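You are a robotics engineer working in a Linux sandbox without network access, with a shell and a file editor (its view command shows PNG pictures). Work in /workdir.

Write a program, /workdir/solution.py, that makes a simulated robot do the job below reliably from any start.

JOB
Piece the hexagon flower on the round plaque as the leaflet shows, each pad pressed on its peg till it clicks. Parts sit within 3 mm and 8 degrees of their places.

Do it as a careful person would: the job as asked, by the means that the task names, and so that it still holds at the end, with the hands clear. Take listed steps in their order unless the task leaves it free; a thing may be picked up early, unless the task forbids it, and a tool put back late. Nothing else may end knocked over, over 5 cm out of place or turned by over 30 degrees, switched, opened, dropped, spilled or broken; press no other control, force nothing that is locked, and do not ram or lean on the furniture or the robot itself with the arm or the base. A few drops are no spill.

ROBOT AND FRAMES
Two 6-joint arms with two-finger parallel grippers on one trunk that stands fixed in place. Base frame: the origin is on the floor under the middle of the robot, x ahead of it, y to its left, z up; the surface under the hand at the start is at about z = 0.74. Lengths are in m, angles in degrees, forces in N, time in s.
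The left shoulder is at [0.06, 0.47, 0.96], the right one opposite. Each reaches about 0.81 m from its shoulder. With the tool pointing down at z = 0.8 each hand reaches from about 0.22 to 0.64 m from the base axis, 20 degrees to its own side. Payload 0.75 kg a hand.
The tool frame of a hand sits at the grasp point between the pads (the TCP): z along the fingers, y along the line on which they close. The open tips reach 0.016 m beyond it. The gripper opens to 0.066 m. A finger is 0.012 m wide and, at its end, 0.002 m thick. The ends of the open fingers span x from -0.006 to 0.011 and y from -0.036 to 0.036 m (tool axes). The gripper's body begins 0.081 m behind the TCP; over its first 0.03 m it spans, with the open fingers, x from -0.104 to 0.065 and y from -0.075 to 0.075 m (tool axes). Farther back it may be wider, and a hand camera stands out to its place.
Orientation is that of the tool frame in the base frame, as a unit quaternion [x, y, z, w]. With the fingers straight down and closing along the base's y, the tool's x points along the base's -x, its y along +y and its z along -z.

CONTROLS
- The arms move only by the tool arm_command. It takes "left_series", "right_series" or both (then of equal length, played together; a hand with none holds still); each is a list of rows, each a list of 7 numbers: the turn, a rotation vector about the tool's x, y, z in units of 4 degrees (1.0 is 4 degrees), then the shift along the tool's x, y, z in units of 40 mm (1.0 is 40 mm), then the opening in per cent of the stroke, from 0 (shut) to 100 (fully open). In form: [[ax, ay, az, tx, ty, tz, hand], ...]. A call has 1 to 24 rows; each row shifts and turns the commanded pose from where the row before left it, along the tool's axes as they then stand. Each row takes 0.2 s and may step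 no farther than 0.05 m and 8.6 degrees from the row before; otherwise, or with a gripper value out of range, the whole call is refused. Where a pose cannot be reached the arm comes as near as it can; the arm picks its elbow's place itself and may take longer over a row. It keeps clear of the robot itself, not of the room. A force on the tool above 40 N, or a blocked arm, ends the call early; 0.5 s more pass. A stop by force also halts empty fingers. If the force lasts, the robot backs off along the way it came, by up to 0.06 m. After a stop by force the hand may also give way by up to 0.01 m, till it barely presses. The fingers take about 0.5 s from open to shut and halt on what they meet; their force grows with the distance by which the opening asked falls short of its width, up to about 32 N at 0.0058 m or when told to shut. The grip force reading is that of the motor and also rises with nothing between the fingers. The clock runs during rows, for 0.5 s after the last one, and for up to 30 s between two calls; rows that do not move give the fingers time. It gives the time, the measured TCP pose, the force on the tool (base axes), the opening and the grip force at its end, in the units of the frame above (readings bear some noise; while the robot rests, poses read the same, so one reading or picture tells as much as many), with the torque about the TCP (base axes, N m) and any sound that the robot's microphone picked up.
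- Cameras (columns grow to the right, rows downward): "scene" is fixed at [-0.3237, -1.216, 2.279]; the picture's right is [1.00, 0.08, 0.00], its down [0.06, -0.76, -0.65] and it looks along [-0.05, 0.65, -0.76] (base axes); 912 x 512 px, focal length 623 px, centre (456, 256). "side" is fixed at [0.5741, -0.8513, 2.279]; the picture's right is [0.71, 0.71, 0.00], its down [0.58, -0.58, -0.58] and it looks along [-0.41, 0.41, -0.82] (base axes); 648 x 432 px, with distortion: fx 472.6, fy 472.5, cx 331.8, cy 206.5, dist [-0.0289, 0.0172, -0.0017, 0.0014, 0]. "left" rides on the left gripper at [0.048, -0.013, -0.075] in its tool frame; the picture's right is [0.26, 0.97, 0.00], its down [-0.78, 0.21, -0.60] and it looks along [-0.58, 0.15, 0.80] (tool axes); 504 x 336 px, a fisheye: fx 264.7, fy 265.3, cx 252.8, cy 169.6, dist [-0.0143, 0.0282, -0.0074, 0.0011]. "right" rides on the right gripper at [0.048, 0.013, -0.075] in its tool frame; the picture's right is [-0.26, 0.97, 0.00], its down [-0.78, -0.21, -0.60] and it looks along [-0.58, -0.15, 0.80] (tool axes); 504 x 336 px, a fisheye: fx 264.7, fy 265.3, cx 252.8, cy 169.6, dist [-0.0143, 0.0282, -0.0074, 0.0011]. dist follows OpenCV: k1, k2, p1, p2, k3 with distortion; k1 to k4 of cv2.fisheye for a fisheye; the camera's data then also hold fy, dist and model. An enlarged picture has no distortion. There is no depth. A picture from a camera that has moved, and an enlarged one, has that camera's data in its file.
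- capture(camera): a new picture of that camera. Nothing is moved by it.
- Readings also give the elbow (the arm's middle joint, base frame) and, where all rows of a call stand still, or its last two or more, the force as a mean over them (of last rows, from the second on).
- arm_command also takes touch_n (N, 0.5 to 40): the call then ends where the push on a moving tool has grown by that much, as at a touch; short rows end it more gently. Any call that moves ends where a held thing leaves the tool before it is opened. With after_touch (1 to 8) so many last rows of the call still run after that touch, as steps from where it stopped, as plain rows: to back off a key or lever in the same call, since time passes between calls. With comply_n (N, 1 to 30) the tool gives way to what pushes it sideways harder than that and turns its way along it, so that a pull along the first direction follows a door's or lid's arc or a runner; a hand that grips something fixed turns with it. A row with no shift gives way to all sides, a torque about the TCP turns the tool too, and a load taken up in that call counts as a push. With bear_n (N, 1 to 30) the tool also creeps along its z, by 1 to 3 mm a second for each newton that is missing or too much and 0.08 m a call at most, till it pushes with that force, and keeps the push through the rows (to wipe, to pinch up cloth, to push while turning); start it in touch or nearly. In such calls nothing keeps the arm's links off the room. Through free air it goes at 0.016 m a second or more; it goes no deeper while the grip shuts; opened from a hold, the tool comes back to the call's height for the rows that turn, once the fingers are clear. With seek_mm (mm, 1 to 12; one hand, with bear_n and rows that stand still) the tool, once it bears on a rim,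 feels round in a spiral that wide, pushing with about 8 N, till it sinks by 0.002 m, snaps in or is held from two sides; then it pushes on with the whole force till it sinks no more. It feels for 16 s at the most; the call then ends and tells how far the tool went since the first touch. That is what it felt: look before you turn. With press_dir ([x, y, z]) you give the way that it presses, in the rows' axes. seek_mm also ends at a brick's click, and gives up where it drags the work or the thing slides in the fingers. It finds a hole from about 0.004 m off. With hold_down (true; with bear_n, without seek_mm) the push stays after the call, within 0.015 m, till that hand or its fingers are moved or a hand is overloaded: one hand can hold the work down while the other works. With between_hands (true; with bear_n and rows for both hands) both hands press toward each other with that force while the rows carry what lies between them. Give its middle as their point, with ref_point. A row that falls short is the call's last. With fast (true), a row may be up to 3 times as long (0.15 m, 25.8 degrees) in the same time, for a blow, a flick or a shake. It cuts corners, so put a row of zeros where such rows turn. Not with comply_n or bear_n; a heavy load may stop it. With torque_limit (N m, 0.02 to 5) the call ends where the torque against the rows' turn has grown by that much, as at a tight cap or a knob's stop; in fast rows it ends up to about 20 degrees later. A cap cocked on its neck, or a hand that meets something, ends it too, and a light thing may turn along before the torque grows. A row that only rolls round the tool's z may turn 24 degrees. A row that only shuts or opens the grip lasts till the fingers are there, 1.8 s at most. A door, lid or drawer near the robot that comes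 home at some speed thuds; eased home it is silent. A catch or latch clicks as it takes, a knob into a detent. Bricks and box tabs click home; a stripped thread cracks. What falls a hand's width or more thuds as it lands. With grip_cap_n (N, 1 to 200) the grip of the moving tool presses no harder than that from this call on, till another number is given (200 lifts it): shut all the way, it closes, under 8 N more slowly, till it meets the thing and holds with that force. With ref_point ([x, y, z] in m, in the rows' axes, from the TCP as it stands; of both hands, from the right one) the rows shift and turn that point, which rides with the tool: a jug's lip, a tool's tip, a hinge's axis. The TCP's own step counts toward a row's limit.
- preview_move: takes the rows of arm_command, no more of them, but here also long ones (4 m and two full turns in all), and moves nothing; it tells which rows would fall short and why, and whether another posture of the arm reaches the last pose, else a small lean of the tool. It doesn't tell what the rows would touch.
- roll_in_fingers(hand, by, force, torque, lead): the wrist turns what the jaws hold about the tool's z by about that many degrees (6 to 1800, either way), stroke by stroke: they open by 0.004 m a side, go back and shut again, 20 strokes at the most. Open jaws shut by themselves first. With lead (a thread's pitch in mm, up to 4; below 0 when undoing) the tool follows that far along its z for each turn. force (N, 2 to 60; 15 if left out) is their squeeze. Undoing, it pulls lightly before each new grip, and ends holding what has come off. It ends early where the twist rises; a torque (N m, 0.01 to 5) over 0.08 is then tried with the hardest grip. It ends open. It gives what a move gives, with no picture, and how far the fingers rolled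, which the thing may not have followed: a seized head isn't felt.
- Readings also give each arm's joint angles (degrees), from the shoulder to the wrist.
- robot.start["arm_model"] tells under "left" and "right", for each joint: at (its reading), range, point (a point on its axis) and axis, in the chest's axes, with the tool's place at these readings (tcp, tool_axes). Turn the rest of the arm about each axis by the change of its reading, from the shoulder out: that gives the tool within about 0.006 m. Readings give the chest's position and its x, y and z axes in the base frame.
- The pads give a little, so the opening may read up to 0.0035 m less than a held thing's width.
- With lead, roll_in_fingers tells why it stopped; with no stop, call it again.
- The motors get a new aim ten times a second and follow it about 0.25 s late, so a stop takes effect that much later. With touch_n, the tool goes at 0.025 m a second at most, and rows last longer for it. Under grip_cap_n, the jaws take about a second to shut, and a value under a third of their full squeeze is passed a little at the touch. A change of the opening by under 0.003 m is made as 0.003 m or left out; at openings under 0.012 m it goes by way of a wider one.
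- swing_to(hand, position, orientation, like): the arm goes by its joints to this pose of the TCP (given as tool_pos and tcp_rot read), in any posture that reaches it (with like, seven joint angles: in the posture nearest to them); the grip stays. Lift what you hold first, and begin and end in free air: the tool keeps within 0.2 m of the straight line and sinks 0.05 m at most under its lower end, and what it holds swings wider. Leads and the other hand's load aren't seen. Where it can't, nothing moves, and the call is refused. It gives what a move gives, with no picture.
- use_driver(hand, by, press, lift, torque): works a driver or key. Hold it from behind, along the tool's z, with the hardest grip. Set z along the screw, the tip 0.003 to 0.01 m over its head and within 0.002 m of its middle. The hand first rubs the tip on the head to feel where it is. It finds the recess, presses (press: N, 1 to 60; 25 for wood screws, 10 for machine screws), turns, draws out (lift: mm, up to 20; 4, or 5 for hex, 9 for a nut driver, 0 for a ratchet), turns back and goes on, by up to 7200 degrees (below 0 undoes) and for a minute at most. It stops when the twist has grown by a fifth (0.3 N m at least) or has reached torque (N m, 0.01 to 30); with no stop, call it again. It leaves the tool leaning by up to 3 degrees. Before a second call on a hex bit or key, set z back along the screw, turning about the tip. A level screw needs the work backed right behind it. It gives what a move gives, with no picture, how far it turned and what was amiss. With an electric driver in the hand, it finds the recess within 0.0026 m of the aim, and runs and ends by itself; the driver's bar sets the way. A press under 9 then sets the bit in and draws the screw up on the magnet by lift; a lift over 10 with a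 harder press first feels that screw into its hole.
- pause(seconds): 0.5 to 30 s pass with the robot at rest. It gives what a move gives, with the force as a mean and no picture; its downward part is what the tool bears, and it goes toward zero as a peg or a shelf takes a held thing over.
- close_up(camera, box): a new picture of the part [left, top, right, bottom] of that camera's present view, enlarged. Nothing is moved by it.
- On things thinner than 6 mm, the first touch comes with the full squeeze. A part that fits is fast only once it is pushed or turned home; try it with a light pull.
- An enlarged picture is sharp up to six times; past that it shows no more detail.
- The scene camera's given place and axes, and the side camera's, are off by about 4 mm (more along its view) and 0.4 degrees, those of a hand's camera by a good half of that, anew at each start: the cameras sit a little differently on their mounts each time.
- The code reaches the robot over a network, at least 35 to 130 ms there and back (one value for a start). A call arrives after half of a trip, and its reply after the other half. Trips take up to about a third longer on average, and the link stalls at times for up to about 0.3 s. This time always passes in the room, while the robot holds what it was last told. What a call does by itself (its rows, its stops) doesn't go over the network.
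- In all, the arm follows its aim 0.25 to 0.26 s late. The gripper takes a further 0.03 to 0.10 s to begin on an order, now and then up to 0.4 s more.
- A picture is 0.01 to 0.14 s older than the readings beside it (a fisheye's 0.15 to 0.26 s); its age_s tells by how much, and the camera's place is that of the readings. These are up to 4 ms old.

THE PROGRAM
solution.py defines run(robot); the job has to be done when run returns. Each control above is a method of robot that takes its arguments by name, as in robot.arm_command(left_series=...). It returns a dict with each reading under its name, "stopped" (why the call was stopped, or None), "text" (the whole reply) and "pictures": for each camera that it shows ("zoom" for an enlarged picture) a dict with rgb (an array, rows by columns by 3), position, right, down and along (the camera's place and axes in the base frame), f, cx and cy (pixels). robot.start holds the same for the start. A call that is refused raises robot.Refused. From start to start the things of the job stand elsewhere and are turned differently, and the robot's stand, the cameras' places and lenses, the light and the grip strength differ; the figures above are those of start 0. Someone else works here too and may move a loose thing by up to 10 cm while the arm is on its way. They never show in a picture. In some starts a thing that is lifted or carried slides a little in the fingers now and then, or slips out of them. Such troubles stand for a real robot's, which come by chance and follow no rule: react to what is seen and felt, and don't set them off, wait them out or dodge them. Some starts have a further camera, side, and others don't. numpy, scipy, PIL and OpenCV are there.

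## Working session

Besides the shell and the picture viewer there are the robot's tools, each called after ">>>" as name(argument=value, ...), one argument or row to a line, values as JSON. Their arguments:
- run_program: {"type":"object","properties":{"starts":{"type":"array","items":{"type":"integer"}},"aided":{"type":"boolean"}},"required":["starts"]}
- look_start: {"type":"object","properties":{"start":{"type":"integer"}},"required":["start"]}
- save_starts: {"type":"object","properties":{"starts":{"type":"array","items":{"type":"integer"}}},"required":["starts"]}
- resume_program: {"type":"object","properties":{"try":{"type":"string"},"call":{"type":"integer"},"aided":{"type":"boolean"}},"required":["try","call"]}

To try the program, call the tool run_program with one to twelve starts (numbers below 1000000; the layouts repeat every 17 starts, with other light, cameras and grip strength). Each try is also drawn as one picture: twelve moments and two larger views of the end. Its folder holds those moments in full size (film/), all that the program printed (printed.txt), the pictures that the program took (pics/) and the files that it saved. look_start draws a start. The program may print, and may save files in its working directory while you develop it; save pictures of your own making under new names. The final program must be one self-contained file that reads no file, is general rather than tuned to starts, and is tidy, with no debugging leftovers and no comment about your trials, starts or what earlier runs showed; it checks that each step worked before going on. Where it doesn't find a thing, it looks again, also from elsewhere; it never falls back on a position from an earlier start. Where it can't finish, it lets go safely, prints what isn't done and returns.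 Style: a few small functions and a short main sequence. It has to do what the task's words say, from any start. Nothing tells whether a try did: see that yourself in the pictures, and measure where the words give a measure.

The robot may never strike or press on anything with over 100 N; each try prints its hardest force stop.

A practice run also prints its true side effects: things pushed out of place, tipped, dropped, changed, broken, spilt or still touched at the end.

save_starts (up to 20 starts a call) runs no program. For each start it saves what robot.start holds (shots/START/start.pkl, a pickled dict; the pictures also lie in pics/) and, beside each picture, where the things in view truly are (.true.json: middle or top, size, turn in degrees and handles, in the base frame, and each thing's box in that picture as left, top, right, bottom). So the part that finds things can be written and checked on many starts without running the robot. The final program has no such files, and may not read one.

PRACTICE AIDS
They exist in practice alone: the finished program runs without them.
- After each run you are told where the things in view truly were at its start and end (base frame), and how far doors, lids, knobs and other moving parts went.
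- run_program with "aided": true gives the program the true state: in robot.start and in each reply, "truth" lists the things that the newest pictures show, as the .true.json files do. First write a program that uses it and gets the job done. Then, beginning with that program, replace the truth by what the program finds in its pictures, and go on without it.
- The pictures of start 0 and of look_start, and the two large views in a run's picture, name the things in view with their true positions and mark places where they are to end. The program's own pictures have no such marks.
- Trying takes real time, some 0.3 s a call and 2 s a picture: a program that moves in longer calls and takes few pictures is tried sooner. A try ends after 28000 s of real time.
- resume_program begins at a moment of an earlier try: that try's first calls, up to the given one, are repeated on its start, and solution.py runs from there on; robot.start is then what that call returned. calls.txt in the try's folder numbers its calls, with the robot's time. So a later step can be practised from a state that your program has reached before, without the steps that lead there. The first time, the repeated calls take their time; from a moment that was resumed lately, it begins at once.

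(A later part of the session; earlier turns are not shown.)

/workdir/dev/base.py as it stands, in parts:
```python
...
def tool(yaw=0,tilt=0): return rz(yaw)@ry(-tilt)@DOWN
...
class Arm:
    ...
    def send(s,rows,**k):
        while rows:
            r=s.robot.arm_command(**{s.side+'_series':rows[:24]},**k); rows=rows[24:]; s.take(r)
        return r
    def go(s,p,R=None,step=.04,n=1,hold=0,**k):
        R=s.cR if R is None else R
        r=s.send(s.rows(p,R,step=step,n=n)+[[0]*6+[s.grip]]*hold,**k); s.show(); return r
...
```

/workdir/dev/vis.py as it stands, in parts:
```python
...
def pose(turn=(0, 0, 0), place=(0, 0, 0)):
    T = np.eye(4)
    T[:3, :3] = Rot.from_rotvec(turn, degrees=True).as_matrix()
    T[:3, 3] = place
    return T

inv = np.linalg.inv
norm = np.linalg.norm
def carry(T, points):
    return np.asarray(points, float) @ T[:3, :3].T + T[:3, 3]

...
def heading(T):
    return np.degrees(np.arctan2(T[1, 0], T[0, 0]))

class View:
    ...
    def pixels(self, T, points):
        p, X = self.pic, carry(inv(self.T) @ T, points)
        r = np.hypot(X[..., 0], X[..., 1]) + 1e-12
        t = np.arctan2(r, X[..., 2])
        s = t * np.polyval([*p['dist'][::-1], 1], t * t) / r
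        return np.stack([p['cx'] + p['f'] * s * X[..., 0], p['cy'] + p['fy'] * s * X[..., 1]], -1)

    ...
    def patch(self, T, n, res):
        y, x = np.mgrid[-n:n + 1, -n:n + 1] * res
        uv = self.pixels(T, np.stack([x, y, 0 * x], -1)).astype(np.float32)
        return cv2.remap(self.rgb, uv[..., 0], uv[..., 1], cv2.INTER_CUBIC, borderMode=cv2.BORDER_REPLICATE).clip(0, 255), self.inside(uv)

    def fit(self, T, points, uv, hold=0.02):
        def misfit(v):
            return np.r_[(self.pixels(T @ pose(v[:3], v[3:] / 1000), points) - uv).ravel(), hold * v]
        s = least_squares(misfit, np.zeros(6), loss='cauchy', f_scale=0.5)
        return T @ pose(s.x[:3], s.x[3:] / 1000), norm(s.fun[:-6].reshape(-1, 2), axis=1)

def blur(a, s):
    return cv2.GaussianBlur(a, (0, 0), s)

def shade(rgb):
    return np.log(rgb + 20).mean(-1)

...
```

View /workdir/v/m.png

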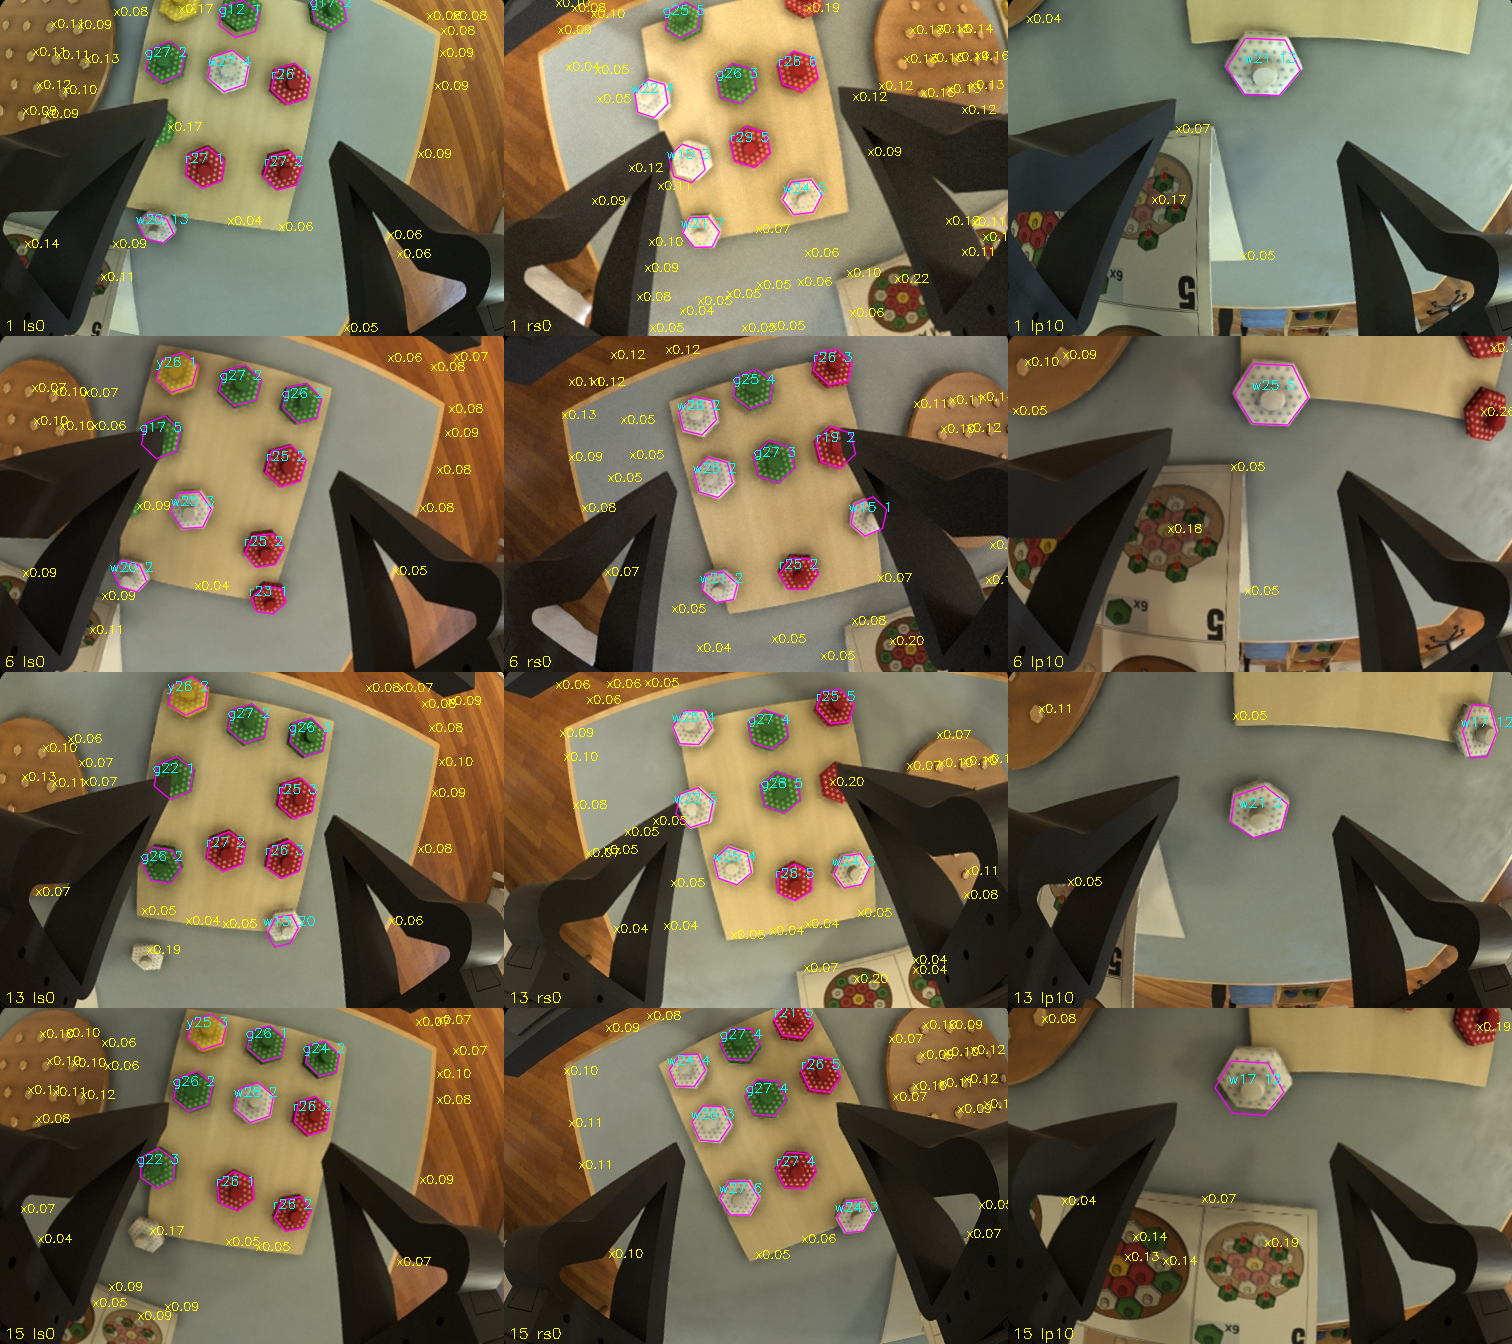

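```bash
cd /workdir; cat >> dev/vis.py <<'E'

PITCH = 0.048
SITES = PITCH * np.array(sorted([(i + j / 2, j * 3 ** .5 / 2, 0) for i in range(-2, 3) for j in range(-2, 3) if abs(i + j) <= 2], key=lambda s: round(norm(s), 2)))
PEG_TOP = 0.762

def find_peg(view, T, reach=0.004):
    res = 0.00025; k = int(reach / res); n = 48 + k
    rgb, seen = view.patch(T, n, res)
    core = slice(n - 36, n + 37)
    if not seen[core, core].all():
        return None
    m = blur(np.log(rgb + 20), 1.2)
    gx, gy = cv2.Sobel(m, -1, 1, 0), cv2.Sobel(m, -1, 0, 1)
    eye = carry(inv(T), view.T[:3, 3])
    score = 0; parts=[]
    for a in np.arange(3) * np.pi / 3:
        nrm, tan = np.array([np.cos(a), np.sin(a)]), np.array([-np.sin(a), np.cos(a)])
        g = np.sqrt(np.maximum(0, norm(gx * nrm[0] + gy * nrm[1], axis=2) - norm(gx * tan[0] + gy * tan[1], axis=2)))
        t = np.zeros((97, 97), np.uint8)
        for side in (1, -1):
            for half, depth in ((0.0052, 0), (0.007, 0.0018)):
                ends = side * half * nrm + np.outer([-.5, .5], tan) * half
                ends = (ends * eye[2] + eye[:2] * depth) / (eye[2] + depth)
                cv2.line(t, *[tuple(int(v) for v in np.round((e / res + 48) * 16)) for e in ends], 255, 1, cv2.LINE_AA, 4)
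        parts.append(cv2.matchTemplate(g, t.astype(np.float32) / t.sum(), cv2.TM_CCORR))
    score = np.cbrt(np.prod(np.maximum(parts,1e-6), axis=0))
    b, a = np.unravel_index(score.argmax(), score.shape)
    if not (0 < a < 2 * k and 0 < b < 2 * k):
        return None
    w = score
    off = [(w[b, a - 1] - w[b, a + 1]) / 2 / (w[b, a - 1] + w[b, a + 1] - 2 * w[b, a] - 1e-9), (w[b - 1, a] - w[b + 1, a]) / 2 / (w[b - 1, a] + w[b + 1, a] - 2 * w[b, a] - 1e-9)]
    top = rgb[48 + b - 14:48 + b + 15, 48 + a - 14:48 + a + 15].reshape(-1, 3)
    around = rgb[48 + b - 40:48 + b + 41, 48 + a - 40:48 + a + 41].reshape(-1, 3)
    r, g, bl = np.median(top, axis=0)
    if not (r > g > bl and r > 1.3 * bl and g > 1.1 * np.percentile(around[:, 1], 30)) or np.percentile(around[:,0], 3) < 0.3*r:
        return None
    return view.pixels(T, [(a + off[0] - k) * res, (b + off[1] - k) * res, 0]), w[b, a]

def refine_plaque(view, T):
    for reach in (0.008, 0.004, 0.002):
        got = [(s, find_peg(view, T @ pose(place=s), reach)) for s in SITES]
        got = [(s, *g) for s, g in got if g]
        if len(got) < 3: return None
        T, miss = view.fit(T, np.array([g[0] for g in got]), np.array([g[1] for g in got]))
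    return T, miss, got
E
cat > /tmp/g.py <<'E'
import sys,pickle,time,json,glob; sys.path.insert(0,'/workdir/dev')
from vis import *
np.set_printoptions(precision=4, suppress=True, linewidth=200)
L=[(f'runs/003_start0/p{k}.pkl',[.360,.133],-87) for k in range(7)]
L+=[(f'runs/004_start6/q{k}.pkl',[.459,.047],-94) for k in range(4)]
for f,c,y in L:
    d=pickle.load(open(f,'rb')); v=View(d['pic']); t=time.time()
    r=refine_plaque(v,pose((0,0,y),[*c,.762]))
    if r:
        T,miss,got=r; print(f[5:],'%.1fs'%(time.time()-t),T[:3,3],np.degrees(T[:2,2]).round(1),round(heading(T),1),miss.round(1),np.round([g[2] for g in got],2).min())
    else: print(f,None)
E
python3 /tmp/g.py
cat > dev/kin.py <<'E'
class Chain:
    def __init__(s, m, chest):
        use = [0, 1, 3, 4, 5, 6]
        s.use = use
        s.at = np.array(m['at'])[use]; s.pt = np.array(m['point'])[use] + chest
        s.ax = np.array(m['axis'])[use]; s.ax /= norm(s.ax, axis=1)[:, None]; s.range = np.array(m['range'])[use]
        s.T0 = pose(place=np.array(m['tcp']) + chest); s.T0[:3, :3] = Rot.from_matrix(np.array(m['tool_axes']).T).as_matrix()
    def fk(s, q, jac=False):
        T = np.eye(4); ax = []; pt = []
        for a, p, d in zip(s.ax, s.pt, q - s.at):
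            ax.append(T[:3, :3] @ a); pt.append(carry(T, p))
            S = pose(a * d); S[:3, 3] = p - S[:3, :3] @ p; T = T @ S
        T = T @ s.T0
        return (T, np.vstack([np.cross(ax, T[:3, 3] - np.array(pt)).T, np.array(ax).T])) if jac else T
    def ik(s, T, q):
        q = np.array(q, float)
        for i in range(30):
            C, J = s.fk(q, True)
            e = np.r_[T[:3, 3] - C[:3, 3], Rot.from_matrix(T[:3, :3] @ C[:3, :3].T).as_rotvec()]
            if norm(e) < 1e-6: break
            q += np.degrees(np.linalg.solve(J.T @ J + 1e-6 * np.eye(6), J.T @ e)).clip(-15, 15)
        return q
def Tof(p,R):
    T=np.eye(4); T[:3,:3]=R; T[:3,3]=p; return T
E
cat > dev/e3.py <<'E'
def run(robot):
    Arm.show=lambda s,t='':None
    L=Arm(robot,'left'); R=Arm(robot,'right')
    tr=robot.start['truth']; pl=np.array(tr[0]['centre'])
    R.go([.25,-.3,1.0],tool())
    K=Chain(robot.start['arm_model']['left'],np.array(robot.start['chest position']))
    yaw=np.degrees(np.arctan2(pl[1]-.47,pl[0]-.06))
    L.go([pl[0],pl[1],.9],tool(yaw,5)); L.go([pl[0],pl[1],.82],tool(yaw,5))
    q0=K.ik(Tof(L.cp,L.cR),L.q[K.use]); print(q0,L.q)
    log=[]
    def goq(qs,tag,shot=False):
        rows=[]
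        for q in qs:
            T=K.fk(q); rows+=L.rows(T[:3,3],T[:3,:3])
        r=L.send(rows); qr=K.ik(Tof(L.p,L.R),q)
        pic=robot.capture(camera='left')['pictures']['left'] if shot else None
        log.append(dict(tag=tag,qc=q,qr=qr,q=L.q,p=L.p,R=L.R,F=L.F,M=r['left_torque'],pic=pic))
        print(tag,'cmd',(q-q0).round(2),'read-cmd',(qr-q).round(2),'mm',((L.p-L.cp)*1e3).round(1))
    S=np.array([1,-1,1,1,1,1.])
    for amp in (3,1.5):
      for n in (1,4):
        for sg in (1,-1):
            goq([q0+sg*S*amp]*2+[q0+sg*S*amp*(1-(i+1)/n) for i in range(n)],f'from {sg*amp} n{n}',True)
    for sg in (1,-1):
        for k in range(1,13): goq([q0+sg*S*.15*k],f'creep{sg}',k%3==0)
        for k in range(11,-1,-1): goq([q0+sg*S*.15*k],f'back{sg}',k%3==0)
    for sg in (1,-1):
        goq([q0+sg*S*a for a in (1.5,-1.3,1.1,-.9,.75,-.6,.45,-.3,0)],'dither',True)
        goq([q0+sg*S*a for a in (1.5,-1.3,1.1,-.9,.75,-.6,.45,-.3,0) for _ in (0,1)],'dither2',True)
    pickle.dump(dict(log=log,model=robot.start['arm_model'],pl=tr[0]),open('log.pkl','wb'))
E
cat dev/base.py dev/vis.py dev/kin.py dev/e3.py > solution.py
```

```text
Traceback (most recent call last):
  File "/tmp/g.py", line 8, in <module>
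    r=refine_plaque(v,pose((0,0,y),[*c,.762]))
  File "/workdir/dev/vis.py", line 206, in refine_plaque
    got = [(s, find_peg(view, T @ pose(place=s), reach)) for s in SITES]
               ~~~~~~~~^^^^^^^^^^^^^^^^^^^^^^^^^^^^^^^^
  File "/workdir/dev/vis.py", line 190, in find_peg
    parts.append(cv2.matchTemplate(g, t.astype(np.float32) / t.sum(), cv2.TM_CCORR))
                 ~~~~~~~~~~~~~~~~~^^^^^^^^^^^^^^^^^^^^^^^^^^^^^^^^^^^^^^^^^^^^^^^^^
cv2.error: OpenCV(4.12.0) /io/opencv/modules/imgproc/src/templmatch.cpp:1168: error: (-215:Assertion failed) (depth == CV_8U || depth == CV_32F) && type == _templ.type() && _img.dims() <= 2 in function 'matchTemplate'
```

>>> run_program(
  starts=[2],
  aided=true,
)

```text
start 2: the program ran to its end; ended at 69 s after 91 calls; force stops 0; side effects: none; picture: runs/005_start2/film.png
truly, at the start (base frame, m): round plaque middle [0.385, 0.125, 0.751], turned -91.0 degrees; hexagon pad middle [0.224, 0.381, 0.761], turned -98.0 degrees; hexagon pad middle [0.311, -0.076, 0.761], turned -90.0 degrees; hexagon pad middle [0.465, 0.529, 0.761], turned 121.0 degrees; hexagon pad middle [0.234, -0.076, 0.761], turned -90.0 degrees; hexagon pad middle [0.4, -0.134, 0.761], turned 166.0 degrees; hexagon pad middle [0.344, 0.52, 0.761], turned -112.0 degrees; hexagon pad middle [0.387, 0.433, 0.761], turned -98.0 degrees; hexagon pad middle [0.492, 0.307, 0.758], turned -132.0 degrees; hexagon pad middle [0.235, 0.454, 0.761], turned -98.0 degrees; hexagon pad middle [0.311, -0.224, 0.761], turned -90.0 degrees; hexagon pad middle [0.245, 0.528, 0.761], turned -98.0 degrees; hexagon pad middle [0.431, -0.246, 0.761], turned 77.0 degrees; hexagon pad middle [0.234, -0.15, 0.761], turned -90.0 degrees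; hexagon pad middle [0.488, -0.107, 0.761], turned 0.0 degrees; hexagon pad middle [0.397, 0.323, 0.761], turned 148.0 degrees
truly, at the end (base frame, m): round plaque middle [0.385, 0.125, 0.751], turned -91.0 degrees; hexagon pad middle [0.224, 0.381, 0.761], turned -98.0 degrees; hexagon pad middle [0.311, -0.076, 0.761], turned -90.0 degrees; hexagon pad middle [0.465, 0.529, 0.761], turned 121.0 degrees; hexagon pad middle [0.234, -0.076, 0.761], turned -90.0 degrees; hexagon pad middle [0.4, -0.134, 0.761], turned 166.0 degrees; hexagon pad middle [0.344, 0.52, 0.761], turned -112.0 degrees; hexagon pad middle [0.387, 0.433, 0.761], turned -98.0 degrees; hexagon pad middle [0.492, 0.307, 0.758], turned -132.0 degrees; hexagon pad middle [0.235, 0.454, 0.761], turned -98.0 degrees; hexagon pad middle [0.311, -0.224, 0.761], turned -90.0 degrees; hexagon pad middle [0.245, 0.528, 0.761], turned -98.0 degrees; hexagon pad middle [0.431, -0.246, 0.761], turned 77.0 degrees; hexagon pad middle [0.234, -0.15, 0.761], turned -90.0 degrees; hexagon pad middle [0.488, -0.107, 0.761], turned 0.0 degrees; hexagon pad middle [0.397, 0.323, 0.761], turned 148.0 degrees
-0.9 -0.9] read-cmd [ 0.   -0.22  0.27 -0.29  0.54  0.09] mm [-1.5  2.7  0.4]
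creep-1 cmd [-1.05  1.05 -1.05 -1.05 -1.05 -1.05] read-cmd [ 0.02 -0.05  0.   -0.3   0.72 -0.05] mm [-1.2  2.2  0.2]
creep-1 cmd [-1.2  1.2 -1.2 -1.2 -1.2 -1.2] read-cmd [ 0.16 -0.21  0.22 -0.39  0.38  0.33] mm [-1.7  1.4  0.5]
creep-1 cmd [-1.35  1.35 -1.35 -1.35 -1.35 -1.35] read-cmd [ 0.17 -0.14  0.3  -0.49  0.48  0.39] mm [-2.3  2.2 -0.4]
creep-1 cmd [-1.5  1.5 -1.5 -1.5 -1.5 -1.5] read-cmd [ 0.05 -0.05  0.17 -0.31  0.66  0.36] mm [-1.9  2.6 -0.6]
creep-1 cmd [-1.65  1.65 -1.65 -1.65 -1.65 -1.65] read-cmd [ 0.18 -0.17  0.2  -0.62  0.31  0.51] mm [-1.2  1.4  0.4]
creep-1 cmd [-1.8  1.8 -1.8 -1.8 -1.8 -1.8] read-cmd [ 0.14 -0.3   0.48 -0.51  0.19  0.61] mm [-1.9  2.2  0.2]
back-1 cmd [-1.65  1.65 -1.65 -1.65 -1.65 -1.65] read-cmd [ 0.01 -0.1   0.22 -0.8   0.15  0.56] mm [ 0.3  2.6 -0.2]
back-1 cmd [-1.5  1.5 -1.5 -1.5 -1.5 -1.5] read-cmd [-0.1   0.03  0.14 -0.92  0.31  0.47] mm [ 1.   3.8 -1. ]
back-1 cmd [-1.35  1.35 -1.35 -1.35 -1.35 -1.35] read-cmd [-0.28  0.21 -0.13 -0.69  0.37  0.28] mm [ 2.3  3.7 -1.3]
back-1 cmd [-1.2  1.2 -1.2 -1.2 -1.2 -1.2] read-cmd [-0.42  0.32 -0.18 -0.73  0.38  0.07] mm [ 3.3  4.6 -2. ]
back-1 cmd [-1.05  1.05 -1.05 -1.05 -1.05 -1.05] read-cmd [-0.4   0.47 -0.36 -0.84  0.37 -0.04] mm [ 3.9  4.1 -2.3]
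back-1 cmd [-0.9  0.9 -0.9 -0.9 -0.9 -0.9] read-cmd [-0.38  0.65 -0.54 -0.75  0.14 -0.02] mm [ 4.7  2.7 -2.9]
back-1 cmd [-0.75  0.75 -0.75 -0.75 -0.75 -0.75] read-cmd [-0.48  0.76 -0.45 -0.81  0.26 -0.17] mm [ 4.5  4.3 -4.3]
back-1 cmd [-0.6  0.6 -0.6 -0.6 -0.6 -0.6] read-cmd [-0.5   0.97 -0.7  -0.74  0.32 -0.06] mm [ 5.1  3.6 -4.9]
back-1 cmd [-0.45  0.45 -0.45 -0.45 -0.45 -0.45] read-cmd [-0.65  1.1  -0.58 -0.32  0.1  -0.45] mm [ 4.9  4.  -6.5]
back-1 cmd [-0.3  0.3 -0.3 -0.3 -0.3 -0.3] read-cmd [-0.5   1.16 -0.44 -0.58 -0.1  -0.45] mm [ 4.3  3.8 -7.6]
back-1 cmd [-0.15  0.15 -0.15 -0.15 -0.15 -0.15] read-cmd [-0.66  1.33 -0.64 -0.33  0.26 -0.33] mm [ 4.4  4.6 -8.2]
back-1 cmd [0. 0. 0. 0. 0. 0.] read-cmd [-0.4   1.37 -0.58 -0.65  0.07  0.03] mm [ 3.7  3.5 -8.7]
dither cmd [0. 0. 0. 0. 0. 0.] read-cmd [-0.16  0.59 -0.13 -0.53  0.1   0.3 ] mm [ 1.3  2.6 -4.3]
dither2 cmd [0. 0. 0. 0. 0. 0.] read-cmd [-0.02  0.57 -0.41 -0.76 -0.02  0.32] mm [ 2.5  0.6 -2.8]
dither cmd [0. 0. 0. 0. 0. 0.] read-cmd [-0.24  0.82 -0.34 -0.45  0.18  0.02] mm [ 2.   2.6 -5.3]
dither2 cmd [0. 0. 0. 0. 0. 0.] read-cmd [-0.12  0.52 -0.25 -0.53  0.29  0.45] mm [ 1.3  2.2 -3.2]
```

```bash
cd /workdir; sed -i 's/t.astype(np.float32) \/ t.sum(), cv2.TM_CCORR/t.astype(np.float32) \/ int(t.sum()), cv2.TM_CCORR/; s/cv2.matchTemplate(g, t/cv2.matchTemplate(g.astype(np.float32), t/' dev/vis.py; python3 /tmp/g.py; cat > /tmp/h.py <<'E'
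import sys,pickle,time; sys.path.insert(0,'/workdir/dev')
from vis import *
exec(open('/workdir/dev/kin.py').read())
np.set_printoptions(precision=2, suppress=True, linewidth=200)
D=pickle.load(open('runs/005_start2/log.pkl','rb')); K=Chain(D['model']['left'],np.array([0,0,.96]))
q0=D['log'][0]['qc']; print(q0)
W=pose((0,0,-91),[.385,.125,.762]); G=W
for l in D['log']:
    s='%-13s c%5.2f'%(l['tag'],(l['qc']-q0)[0])+' q-qc '+str(l['q'][K.use]-l['qc'])
    if l['pic'] is not None:
        v=View(l['pic']); T,miss,got=refine_plaque(v,G); G=T
        E=W@inv(T)@Tof(l['p'],l['R'])
        s+=' hid '+str(K.ik(E,l['qr'])-l['qr'])+' mm '+str((E[:3,3]-l['p'])*1e3)+' %d %.2f'%(len(miss),miss.mean())
        print(s)
E
python3 /tmp/h.py
```

```text
003_start0/p0.pkl 0.3s [0.3616 0.1365 0.7628] [-0.2 -1.6] -86.6 [0.2 0.4 0.2 0.6 0.1 0.  0.5 0.4] 0.58
003_start0/p1.pkl 0.3s [0.3606 0.1333 0.7628] [-0.2 -1.9] -87.1 [0.1 0.2 0.3 0.1 0.2 0.2 0.1 0.4 0.1] 0.67
003_start0/p2.pkl 0.3s [0.3603 0.1315 0.7627] [-0.4 -1.9] -87.3 [0.1 0.1 0.1 0.  0.2 0.1 0.2 0.2 0.1 0.1] 0.74
003_start0/p3.pkl 0.3s [0.3596 0.1303 0.7628] [-0.3 -1.8] -87.5 [0.1 0.  0.2 0.1 0.2 0.1 0.2 0.3 0.2 0.1] 0.71
003_start0/p4.pkl 0.3s [0.359  0.1293 0.7633] [-0.2 -1.6] -87.5 [0.2 0.1 0.1 0.3 0.1 0.  0.2 0.2 0.4 0.4] 0.21
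003_start0/p5.pkl 0.3s [0.3574 0.1273 0.7619] [-0.1 -1.3] -87.8 [0.1 0.1 0.1 0.2 0.1 0.2 0.4 0.2 0.2 0.3] 0.49
003_start0/p6.pkl 0.4s [0.3602 0.1329 0.7629] [-0.3 -2. ] -87.4 [0.1 0.1 0.1 0.1 0.  0.2 0.3 0.1 0.5 0.2 0.1 0.5 0.2] 0.38
004_start6/q0.pkl 0.4s [0.4563 0.0499 0.7663] [ 1.8 -0.8] -93.8 [0.5 0.8 0.4 0.2 0.4 0.3 0.2 0.3 0.4 0.2 0.1 0.2 0.1 0.3 0.1] 0.52
004_start6/q1.pkl 0.3s [0.4582 0.0497 0.7652] [ 1.4 -1.1] -93.7 [0.  0.1 0.3 0.1 0.2 0.1 0.5 0.6 0.4 0.3] 0.59
004_start6/q2.pkl 0.3s [0.4604 0.0492 0.7637] [ 1.5 -1.2] -93.7 [0.1 0.3 0.2 0.3 0.2 0.1 0.2 0.2 0.1] 0.49
004_start6/q3.pkl 0.4s [0.4611 0.0461 0.765 ] [ 1.5 -1. ] -93.6 [0.2 0.1 0.2 0.2 0.2 0.1 0.1 0.2 0.1 0.1 0.1 0.1 0.2] 0.4
[46.69 31.38 92.25  0.   51.42 -0.06]
from 3 n1     c 0.00 q-qc [ 0.01  0.02  0.35 -0.4   0.28  0.46] hid [ 0.34 -0.25 -0.08  0.26 -0.79  1.87] mm [ 0.23 -5.34  2.66] 11 0.39
from -3 n1    c 0.00 q-qc [-0.39  1.72 -1.25 -0.8   0.58  0.06] hid [ 0.16  0.09 -0.35 -0.22 -1.35  1.75] mm [ 4.28 -5.48  1.28] 11 0.22
from 3 n4     c 0.00 q-qc [ 0.21 -0.38  0.75 -0.5   0.08  0.86] hid [ 0.23 -0.01 -0.32  0.41 -0.8   1.6 ] mm [ 1.3  -5.74  1.83] 11 0.32
from -3 n4    c 0.00 q-qc [-0.49  1.52 -0.95 -0.6   0.48 -0.24] hid [ 0.2   0.17 -0.41 -0.15 -1.2   1.68] mm [ 3.68 -5.59  0.85] 9 0.20
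from 1.5 n1   c 0.00 q-qc [ 0.01  0.12  0.15 -0.5   0.68  0.56] hid [ 0.69  0.15 -0.41 -0.01 -0.63  2.33] mm [-0.86 -7.23  0.85] 10 0.31
from -1.5 n1  c 0.00 q-qc [-0.49  1.12 -0.45 -0.5  -0.02 -0.34] hid [-0.09  0.06 -0.54 -0.29 -1.13  1.86] mm [ 6.28 -4.27  2.38] 9 0.14
from 1.5 n4   c 0.00 q-qc [ 0.31 -0.28  0.65 -0.5   0.28  0.56] hid [ 0.29  0.07 -0.31  0.05 -1.    1.97] mm [ 1.9  -5.71  1.19] 12 0.44
from -1.5 n4  c 0.00 q-qc [-0.19  1.12 -0.85 -0.9   0.28  0.36] hid [ 0.17  0.08 -0.4  -0.11 -1.02  1.8 ] mm [ 3.43 -5.16  1.49] 10 0.16
creep1        c 0.45 q-qc [-0.54  1.37 -0.6  -0.55  0.13 -0.09] hid [ 0.24  0.05 -0.29 -0.05 -1.16  1.94] mm [ 2.82 -5.56  1.26] 11 0.47
creep1        c 0.90 q-qc [-0.49  1.22 -0.35 -0.8   0.18  0.06] hid [ 0.19 -0.01 -0.16  0.05 -1.31  1.79] mm [ 2.77 -5.34  1.12] 11 0.13
creep1        c 1.35 q-qc [-0.34  1.17 -0.5  -0.95  0.13 -0.09] hid [ 0.2   0.09 -0.33 -0.   -1.15  1.93] mm [ 3.   -5.52  1.04] 10 0.11
creep1        c 1.80 q-qc [-0.49  1.22 -0.35 -0.9   0.18  0.06] hid [ 0.23  0.08 -0.31  0.05 -1.18  1.82] mm [ 2.65 -5.82  0.96] 11 0.16
back1         c 1.35 q-qc [-0.04  0.77  0.1  -0.45 -0.17  0.21] hid [ 0.26  0.02 -0.21 -0.04 -1.19  1.99] mm [ 2.34 -5.44  1.02] 9 0.17
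back1         c 0.90 q-qc [ 0.01  0.22  0.45 -0.2   0.18  0.46] hid [ 0.32  0.1  -0.33 -0.14 -1.14  2.13] mm [ 2.49 -5.94  0.98] 10 0.16
back1         c 0.45 q-qc [ 0.06 -0.03  0.2  -0.35  0.43  0.41] hid [ 0.26 -0.02 -0.19  0.04 -1.21  1.82] mm [ 2.27 -5.62  1.4 ] 10 0.16
back1         c 0.00 q-qc [ 0.21 -0.28  0.55 -0.5   0.08  0.56] hid [ 0.39 -0.   -0.27 -0.23 -1.08  2.16] mm [ 1.99 -5.93  1.63] 11 0.32
creep-1       c-0.45 q-qc [ 0.16 -0.03  0.   -0.35  0.33  0.51] hid [ 0.28  0.06 -0.35  0.05 -1.08  1.94] mm [ 2.37 -6.03  1.51] 8 0.13
creep-1       c-0.90 q-qc [ 0.01 -0.28  0.35 -0.4   0.38  0.16] hid [ 0.39 -0.06 -0.14 -0.16 -1.23  2.14] mm [ 1.85 -5.93  1.62] 8 0.14
creep-1       c-1.35 q-qc [ 0.16 -0.23  0.4  -0.45  0.43  0.31] hid [ 0.22 -0.1  -0.1   0.16 -1.27  1.77] mm [ 2.18 -5.55  1.76] 8 0.11
creep-1       c-1.80 q-qc [ 0.21 -0.28  0.45 -0.6   0.28  0.66] hid [ 0.2  -0.06 -0.16  0.26 -1.19  1.74] mm [ 2.13 -5.6   1.78] 7 0.09
back-1        c-1.35 q-qc [-0.24  0.17 -0.1  -0.65  0.33  0.21] hid [ 0.19  0.   -0.21  0.17 -1.21  1.73] mm [ 2.62 -5.53  1.47] 8 0.12
back-1        c-0.90 q-qc [-0.39  0.62 -0.45 -0.8   0.18  0.06] hid [ 0.19  0.01 -0.22 -0.05 -1.12  1.72] mm [ 2.82 -4.91  1.4 ] 9 0.26
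back-1        c-0.45 q-qc [-0.54  1.07 -0.5  -0.45  0.13 -0.29] hid [ 0.38  0.07 -0.3  -0.43 -1.17  2.28] mm [ 2.76 -5.77  1.26] 8 0.15
back-1        c 0.00 q-qc [-0.39  1.42 -0.55 -0.6   0.08 -0.14] hid [ 0.43  0.08 -0.35 -0.41 -1.09  2.39] mm [ 2.42 -6.03  1.24] 10 0.32
dither        c 0.00 q-qc [-0.09  0.52  0.05 -0.6  -0.02  0.26] hid [ 0.35  0.04 -0.32 -0.27 -1.04  2.19] mm [ 2.4  -5.66  1.46] 9 0.21
dither2       c 0.00 q-qc [ 0.01  0.52 -0.35 -0.8  -0.02  0.36] hid [ 0.26  0.04 -0.33 -0.01 -1.05  1.92] mm [ 2.49 -5.72  1.57] 10 0.21
dither        c 0.00 q-qc [-0.19  0.82 -0.35 -0.5   0.18  0.16] hid [ 0.39  0.13 -0.44 -0.35 -0.91  2.34] mm [ 2.37 -5.82  1.2 ] 10 0.23
dither2       c 0.00 q-qc [-0.09  0.52 -0.25 -0.6   0.38  0.46] hid [ 0.36  0.04 -0.32 -0.23 -1.06  2.18] mm [ 2.32 -5.84  1.52] 10 0.36
```

```bash
cd /workdir
cat > /tmp/i.py <<'E'
import sys,pickle,time; sys.path.insert(0,'/workdir/dev')
from vis import *
np.set_printoptions(precision=4, suppress=True, linewidth=200)
ims=[]
for nm in ('003_start0/a2','004_start6/lp11','004_start13/lp10','004_start6/rp10'):
    d=pickle.load(open(f'runs/{nm}.pkl','rb')); v=View(d['pic'])
    T=pose(place=d['p']); T[:3,:3]=d['R']; C=inv(T)@v.T; print(d['side'],C[:3].ravel(),d['w'])
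    for y in (-.033,.033):
        u=v.pixels(T,[0,y,.016]); x0,y0=int(u[0])-40,int(u[1])-35
        im=cv2.resize(d['pic']['rgb'][y0:y0+80,x0:x0+80,::-1],None,fx=5,fy=5,interpolation=cv2.INTER_CUBIC); im=(255*(im/255.)**.6).astype(np.uint8)
        for x in (-.006,-.003,0,.003,.006):
            for z in (.016,.008,0):
                w=(v.pixels(T,[x,y,z])-[x0,y0]+.5)*5-.5; cv2.circle(im,tuple(w.astype(int)),2,(0,0,255) if x else (0,255,0),-1)
        ims.append(im)
cv2.imwrite('v/m.png',np.vstack([np.hstack(ims[:4]),np.hstack(ims[4:])]))
E
python3 /tmp/i.py
```

```text
left [ 0.2546 -0.7759 -0.5772  0.0479  0.967   0.2037  0.1528 -0.0124 -0.001  -0.5971  0.8022 -0.075 ] 0.066
left [ 0.257  -0.7761 -0.5759  0.0478  0.9664  0.2051  0.1548 -0.0122 -0.002  -0.5963  0.8027 -0.0745] 0.0659
left [ 0.2548 -0.7771 -0.5755  0.0477  0.967   0.2048  0.1516 -0.0121  0.0001 -0.5951  0.8036 -0.0752] 0.0661
right [-0.2572 -0.7755 -0.5765  0.0474  0.9664 -0.2068 -0.1529  0.0123 -0.0007 -0.5964  0.8027 -0.0756] 0.0659
```

View /workdir/v/m.png

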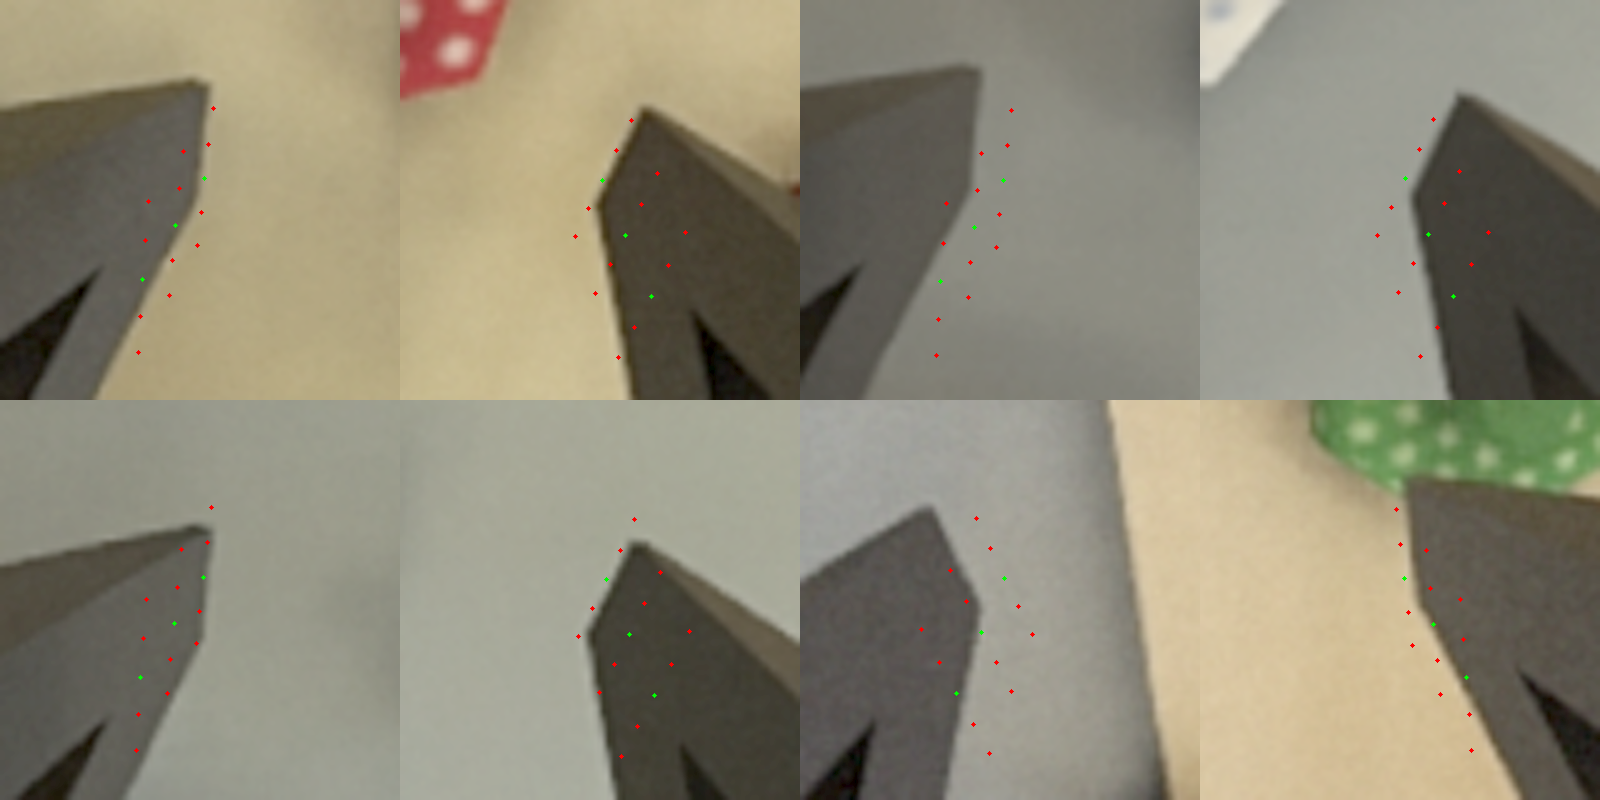

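```bash
cd /workdir; cat > /tmp/j.py <<'E'
import sys,pickle,time; sys.path.insert(0,'/workdir/dev')
from vis import *
from scipy.optimize import minimize
np.set_printoptions(precision=4, suppress=True, linewidth=200)
V=[]
for i in range(17):
    s=pickle.load(open(f'shots/{i}/start.pkl','rb'))
    for h in ('left','right'):
        v=View(s['pictures'][h]); T=pose(place=s[h+'_tool_pos']); T[:3,:3]=Rot.from_quat(s[h+'_tcp_rot']).as_matrix(); v.T=inv(T)@v.T
        v.m=blur(shade(v.rgb),.8); v.name=f'{i}{h[0]}'; V.append(v)
def outline(m):
    return np.array([(m[0],.033,0.0),(m[1],.033,.016),(m[2],.033,.016),(m[2],.035,.016),(m[3],m[4],0.0)])
def score(v,m,offs):
    O=outline(m); tot=0
    for s in (1,-1):
        P=O*[1,s,1]
        for a,b in ((0,1),(1,2),(3,4)):
            X=P[a]+np.linspace(.1,.9,10)[:,None]*(P[b]-P[a])
            uv=v.pixels(np.eye(4),X[None]-offs[:,None]); d=uv[:,-1]-uv[:,0]; n=(s*d[:,::-1]*[1,-1]/norm(d,axis=1)[:,None])[:,None]*1.2
            f=lambda u: ndi.map_coordinates(v.m,[u[...,1],u[...,0]],order=1,mode='nearest')
            tot=tot+np.tanh((f(uv+n)-f(uv-n))/.5).mean(1)
    return tot/6
m=np.array([-.006,-.0025,.0075,.011,.044])
G=np.mgrid[-7:8,-7:8,-7:8].reshape(3,-1).T/1000
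for it in range(3):
    offs=[]
    for v in V:
        o=G[score(v,m,G).argmax()]
        for k in (.2,.05): g=o+G*k; sc=score(v,m,g); o=g[sc.argmax()]
        offs.append(o); v.s=sc.max()
    offs=np.array(offs)
    r=minimize(lambda x:-np.mean([score(v,x/1000,o[None])[0] for v,o in zip(V,offs)]),m*1000,method='Nelder-Mead',options=dict(maxfev=150,initial_simplex=m*1000+np.r_[np.zeros((1,5)),np.eye(5)]))
    m=r.x/1000; print(m,r.fun,offs.mean(0),offs.std(0))
print([(v.name,round(float(v.s),2),(o*1000).round(1).tolist()) for v,o in zip(V,offs)])
ims=[]
for v,o in list(zip(V,offs))[:16]:
    im=cv2.resize(v.pic['rgb'][60:210,130:380,::-1],None,fx=1.6,fy=1.6)
    for s in (1,-1): cv2.polylines(im,[np.int32(((v.pixels(np.eye(4),outline(m)*[1,s,1]-o)-[130,60]+.5)*1.6-.5)*16)],False,(255,0,255),1,cv2.LINE_AA,4)
    ims.append(im)
cv2.imwrite('v/m.png',np.vstack([np.hstack(ims[k:k+4]) for k in range(0,16,4)]))
E
python3 /tmp/j.py
```

```text
[-0.0048 -0.0023  0.0079  0.0105  0.0438] -0.7153942584991455 [-0.0007  0.0005  0.0014] [0.002  0.0014 0.0027]
[-0.0047 -0.0021  0.0078  0.0104  0.0439] -0.7234961986541748 [-0.0006  0.0005  0.001 ] [0.002  0.0014 0.0027]
[-0.0046 -0.002   0.0078  0.0104  0.044 ] -0.7243880033493042 [-0.0006  0.0006  0.0009] [0.002  0.0014 0.0026]
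[('0l', 0.78, [-0.2, 0.2, 1.0]), ('0r', 0.8, [-0.3, 0.1, -0.3]), ('1l', 0.77, [0.4, 1.4, 4.4]), ('1r', 0.66, [-5.5, 0.2, 5.4]), ('2l', 0.6, [-4.4, 0.4, -0.5]), ('2r', 0.77, [-0.8, 0.8, 0.5]), ('3l', 0.64, [-1.5, 0.5, -0.6]), ('3r', 0.78, [-0.8, 2.5, 2.6]), ('4l', 0.75, [-1.2, 0.3, 4.1]), ('4r', 0.81, [-0.3, 0.3, -0.6]), ('5l', 0.74, [-2.7, 0.6, 2.3]), ('5r', 0.75, [0.4, 2.6, -0.6]), ('6l', 0.7, [-2.9, 1.6, 5.9]), ('6r', 0.79, [-2.2, 0.0, 5.0]), ('7l', 0.64, [2.1, -3.4, -2.3]), ('7r', 0.56, [2.2, -0.2, -1.1]), ('8l', 0.74, [-0.7, -0.8, 1.8]), ('8r', 0.67, [-3.1, 1.6, 3.5]), ('9l', 0.69, [0.8, 0.2, -0.7]), ('9r', 0.79, [1.4, 1.9, -4.7]), ('10l', 0.69, [-0.6, 0.9, -1.2]), ('10r', 0.76, [3.2, 1.2, -3.4]), ('11l', 0.6, [-0.7, 4.6, 3.4]), ('11r', 0.78, [-0.5, 0.8, 1.1]), ('12l', 0.81, [-0.0, 1.0, 0.4]), ('12r', 0.64, [-0.6, 1.8, 1.7]), ('13l', 0.7, [3.6, -0.4, 0.6]), ('13r', 0.79, [-0.0, -0.4, -2.8]), ('14l', 0.69, [-0.7, 1.0, 0.4]), ('14r', 0.74, [-1.8, -1.4, 4.7]), ('15l', 0.69, [1.3, 1.6, -1.6]), ('15r', 0.74, [1.2, 0.1, -1.9]), ('16l', 0.8, [-1.0, -1.3, -0.8]), ('16r', 0.73, [-3.6, -1.2, 3.7])]
```

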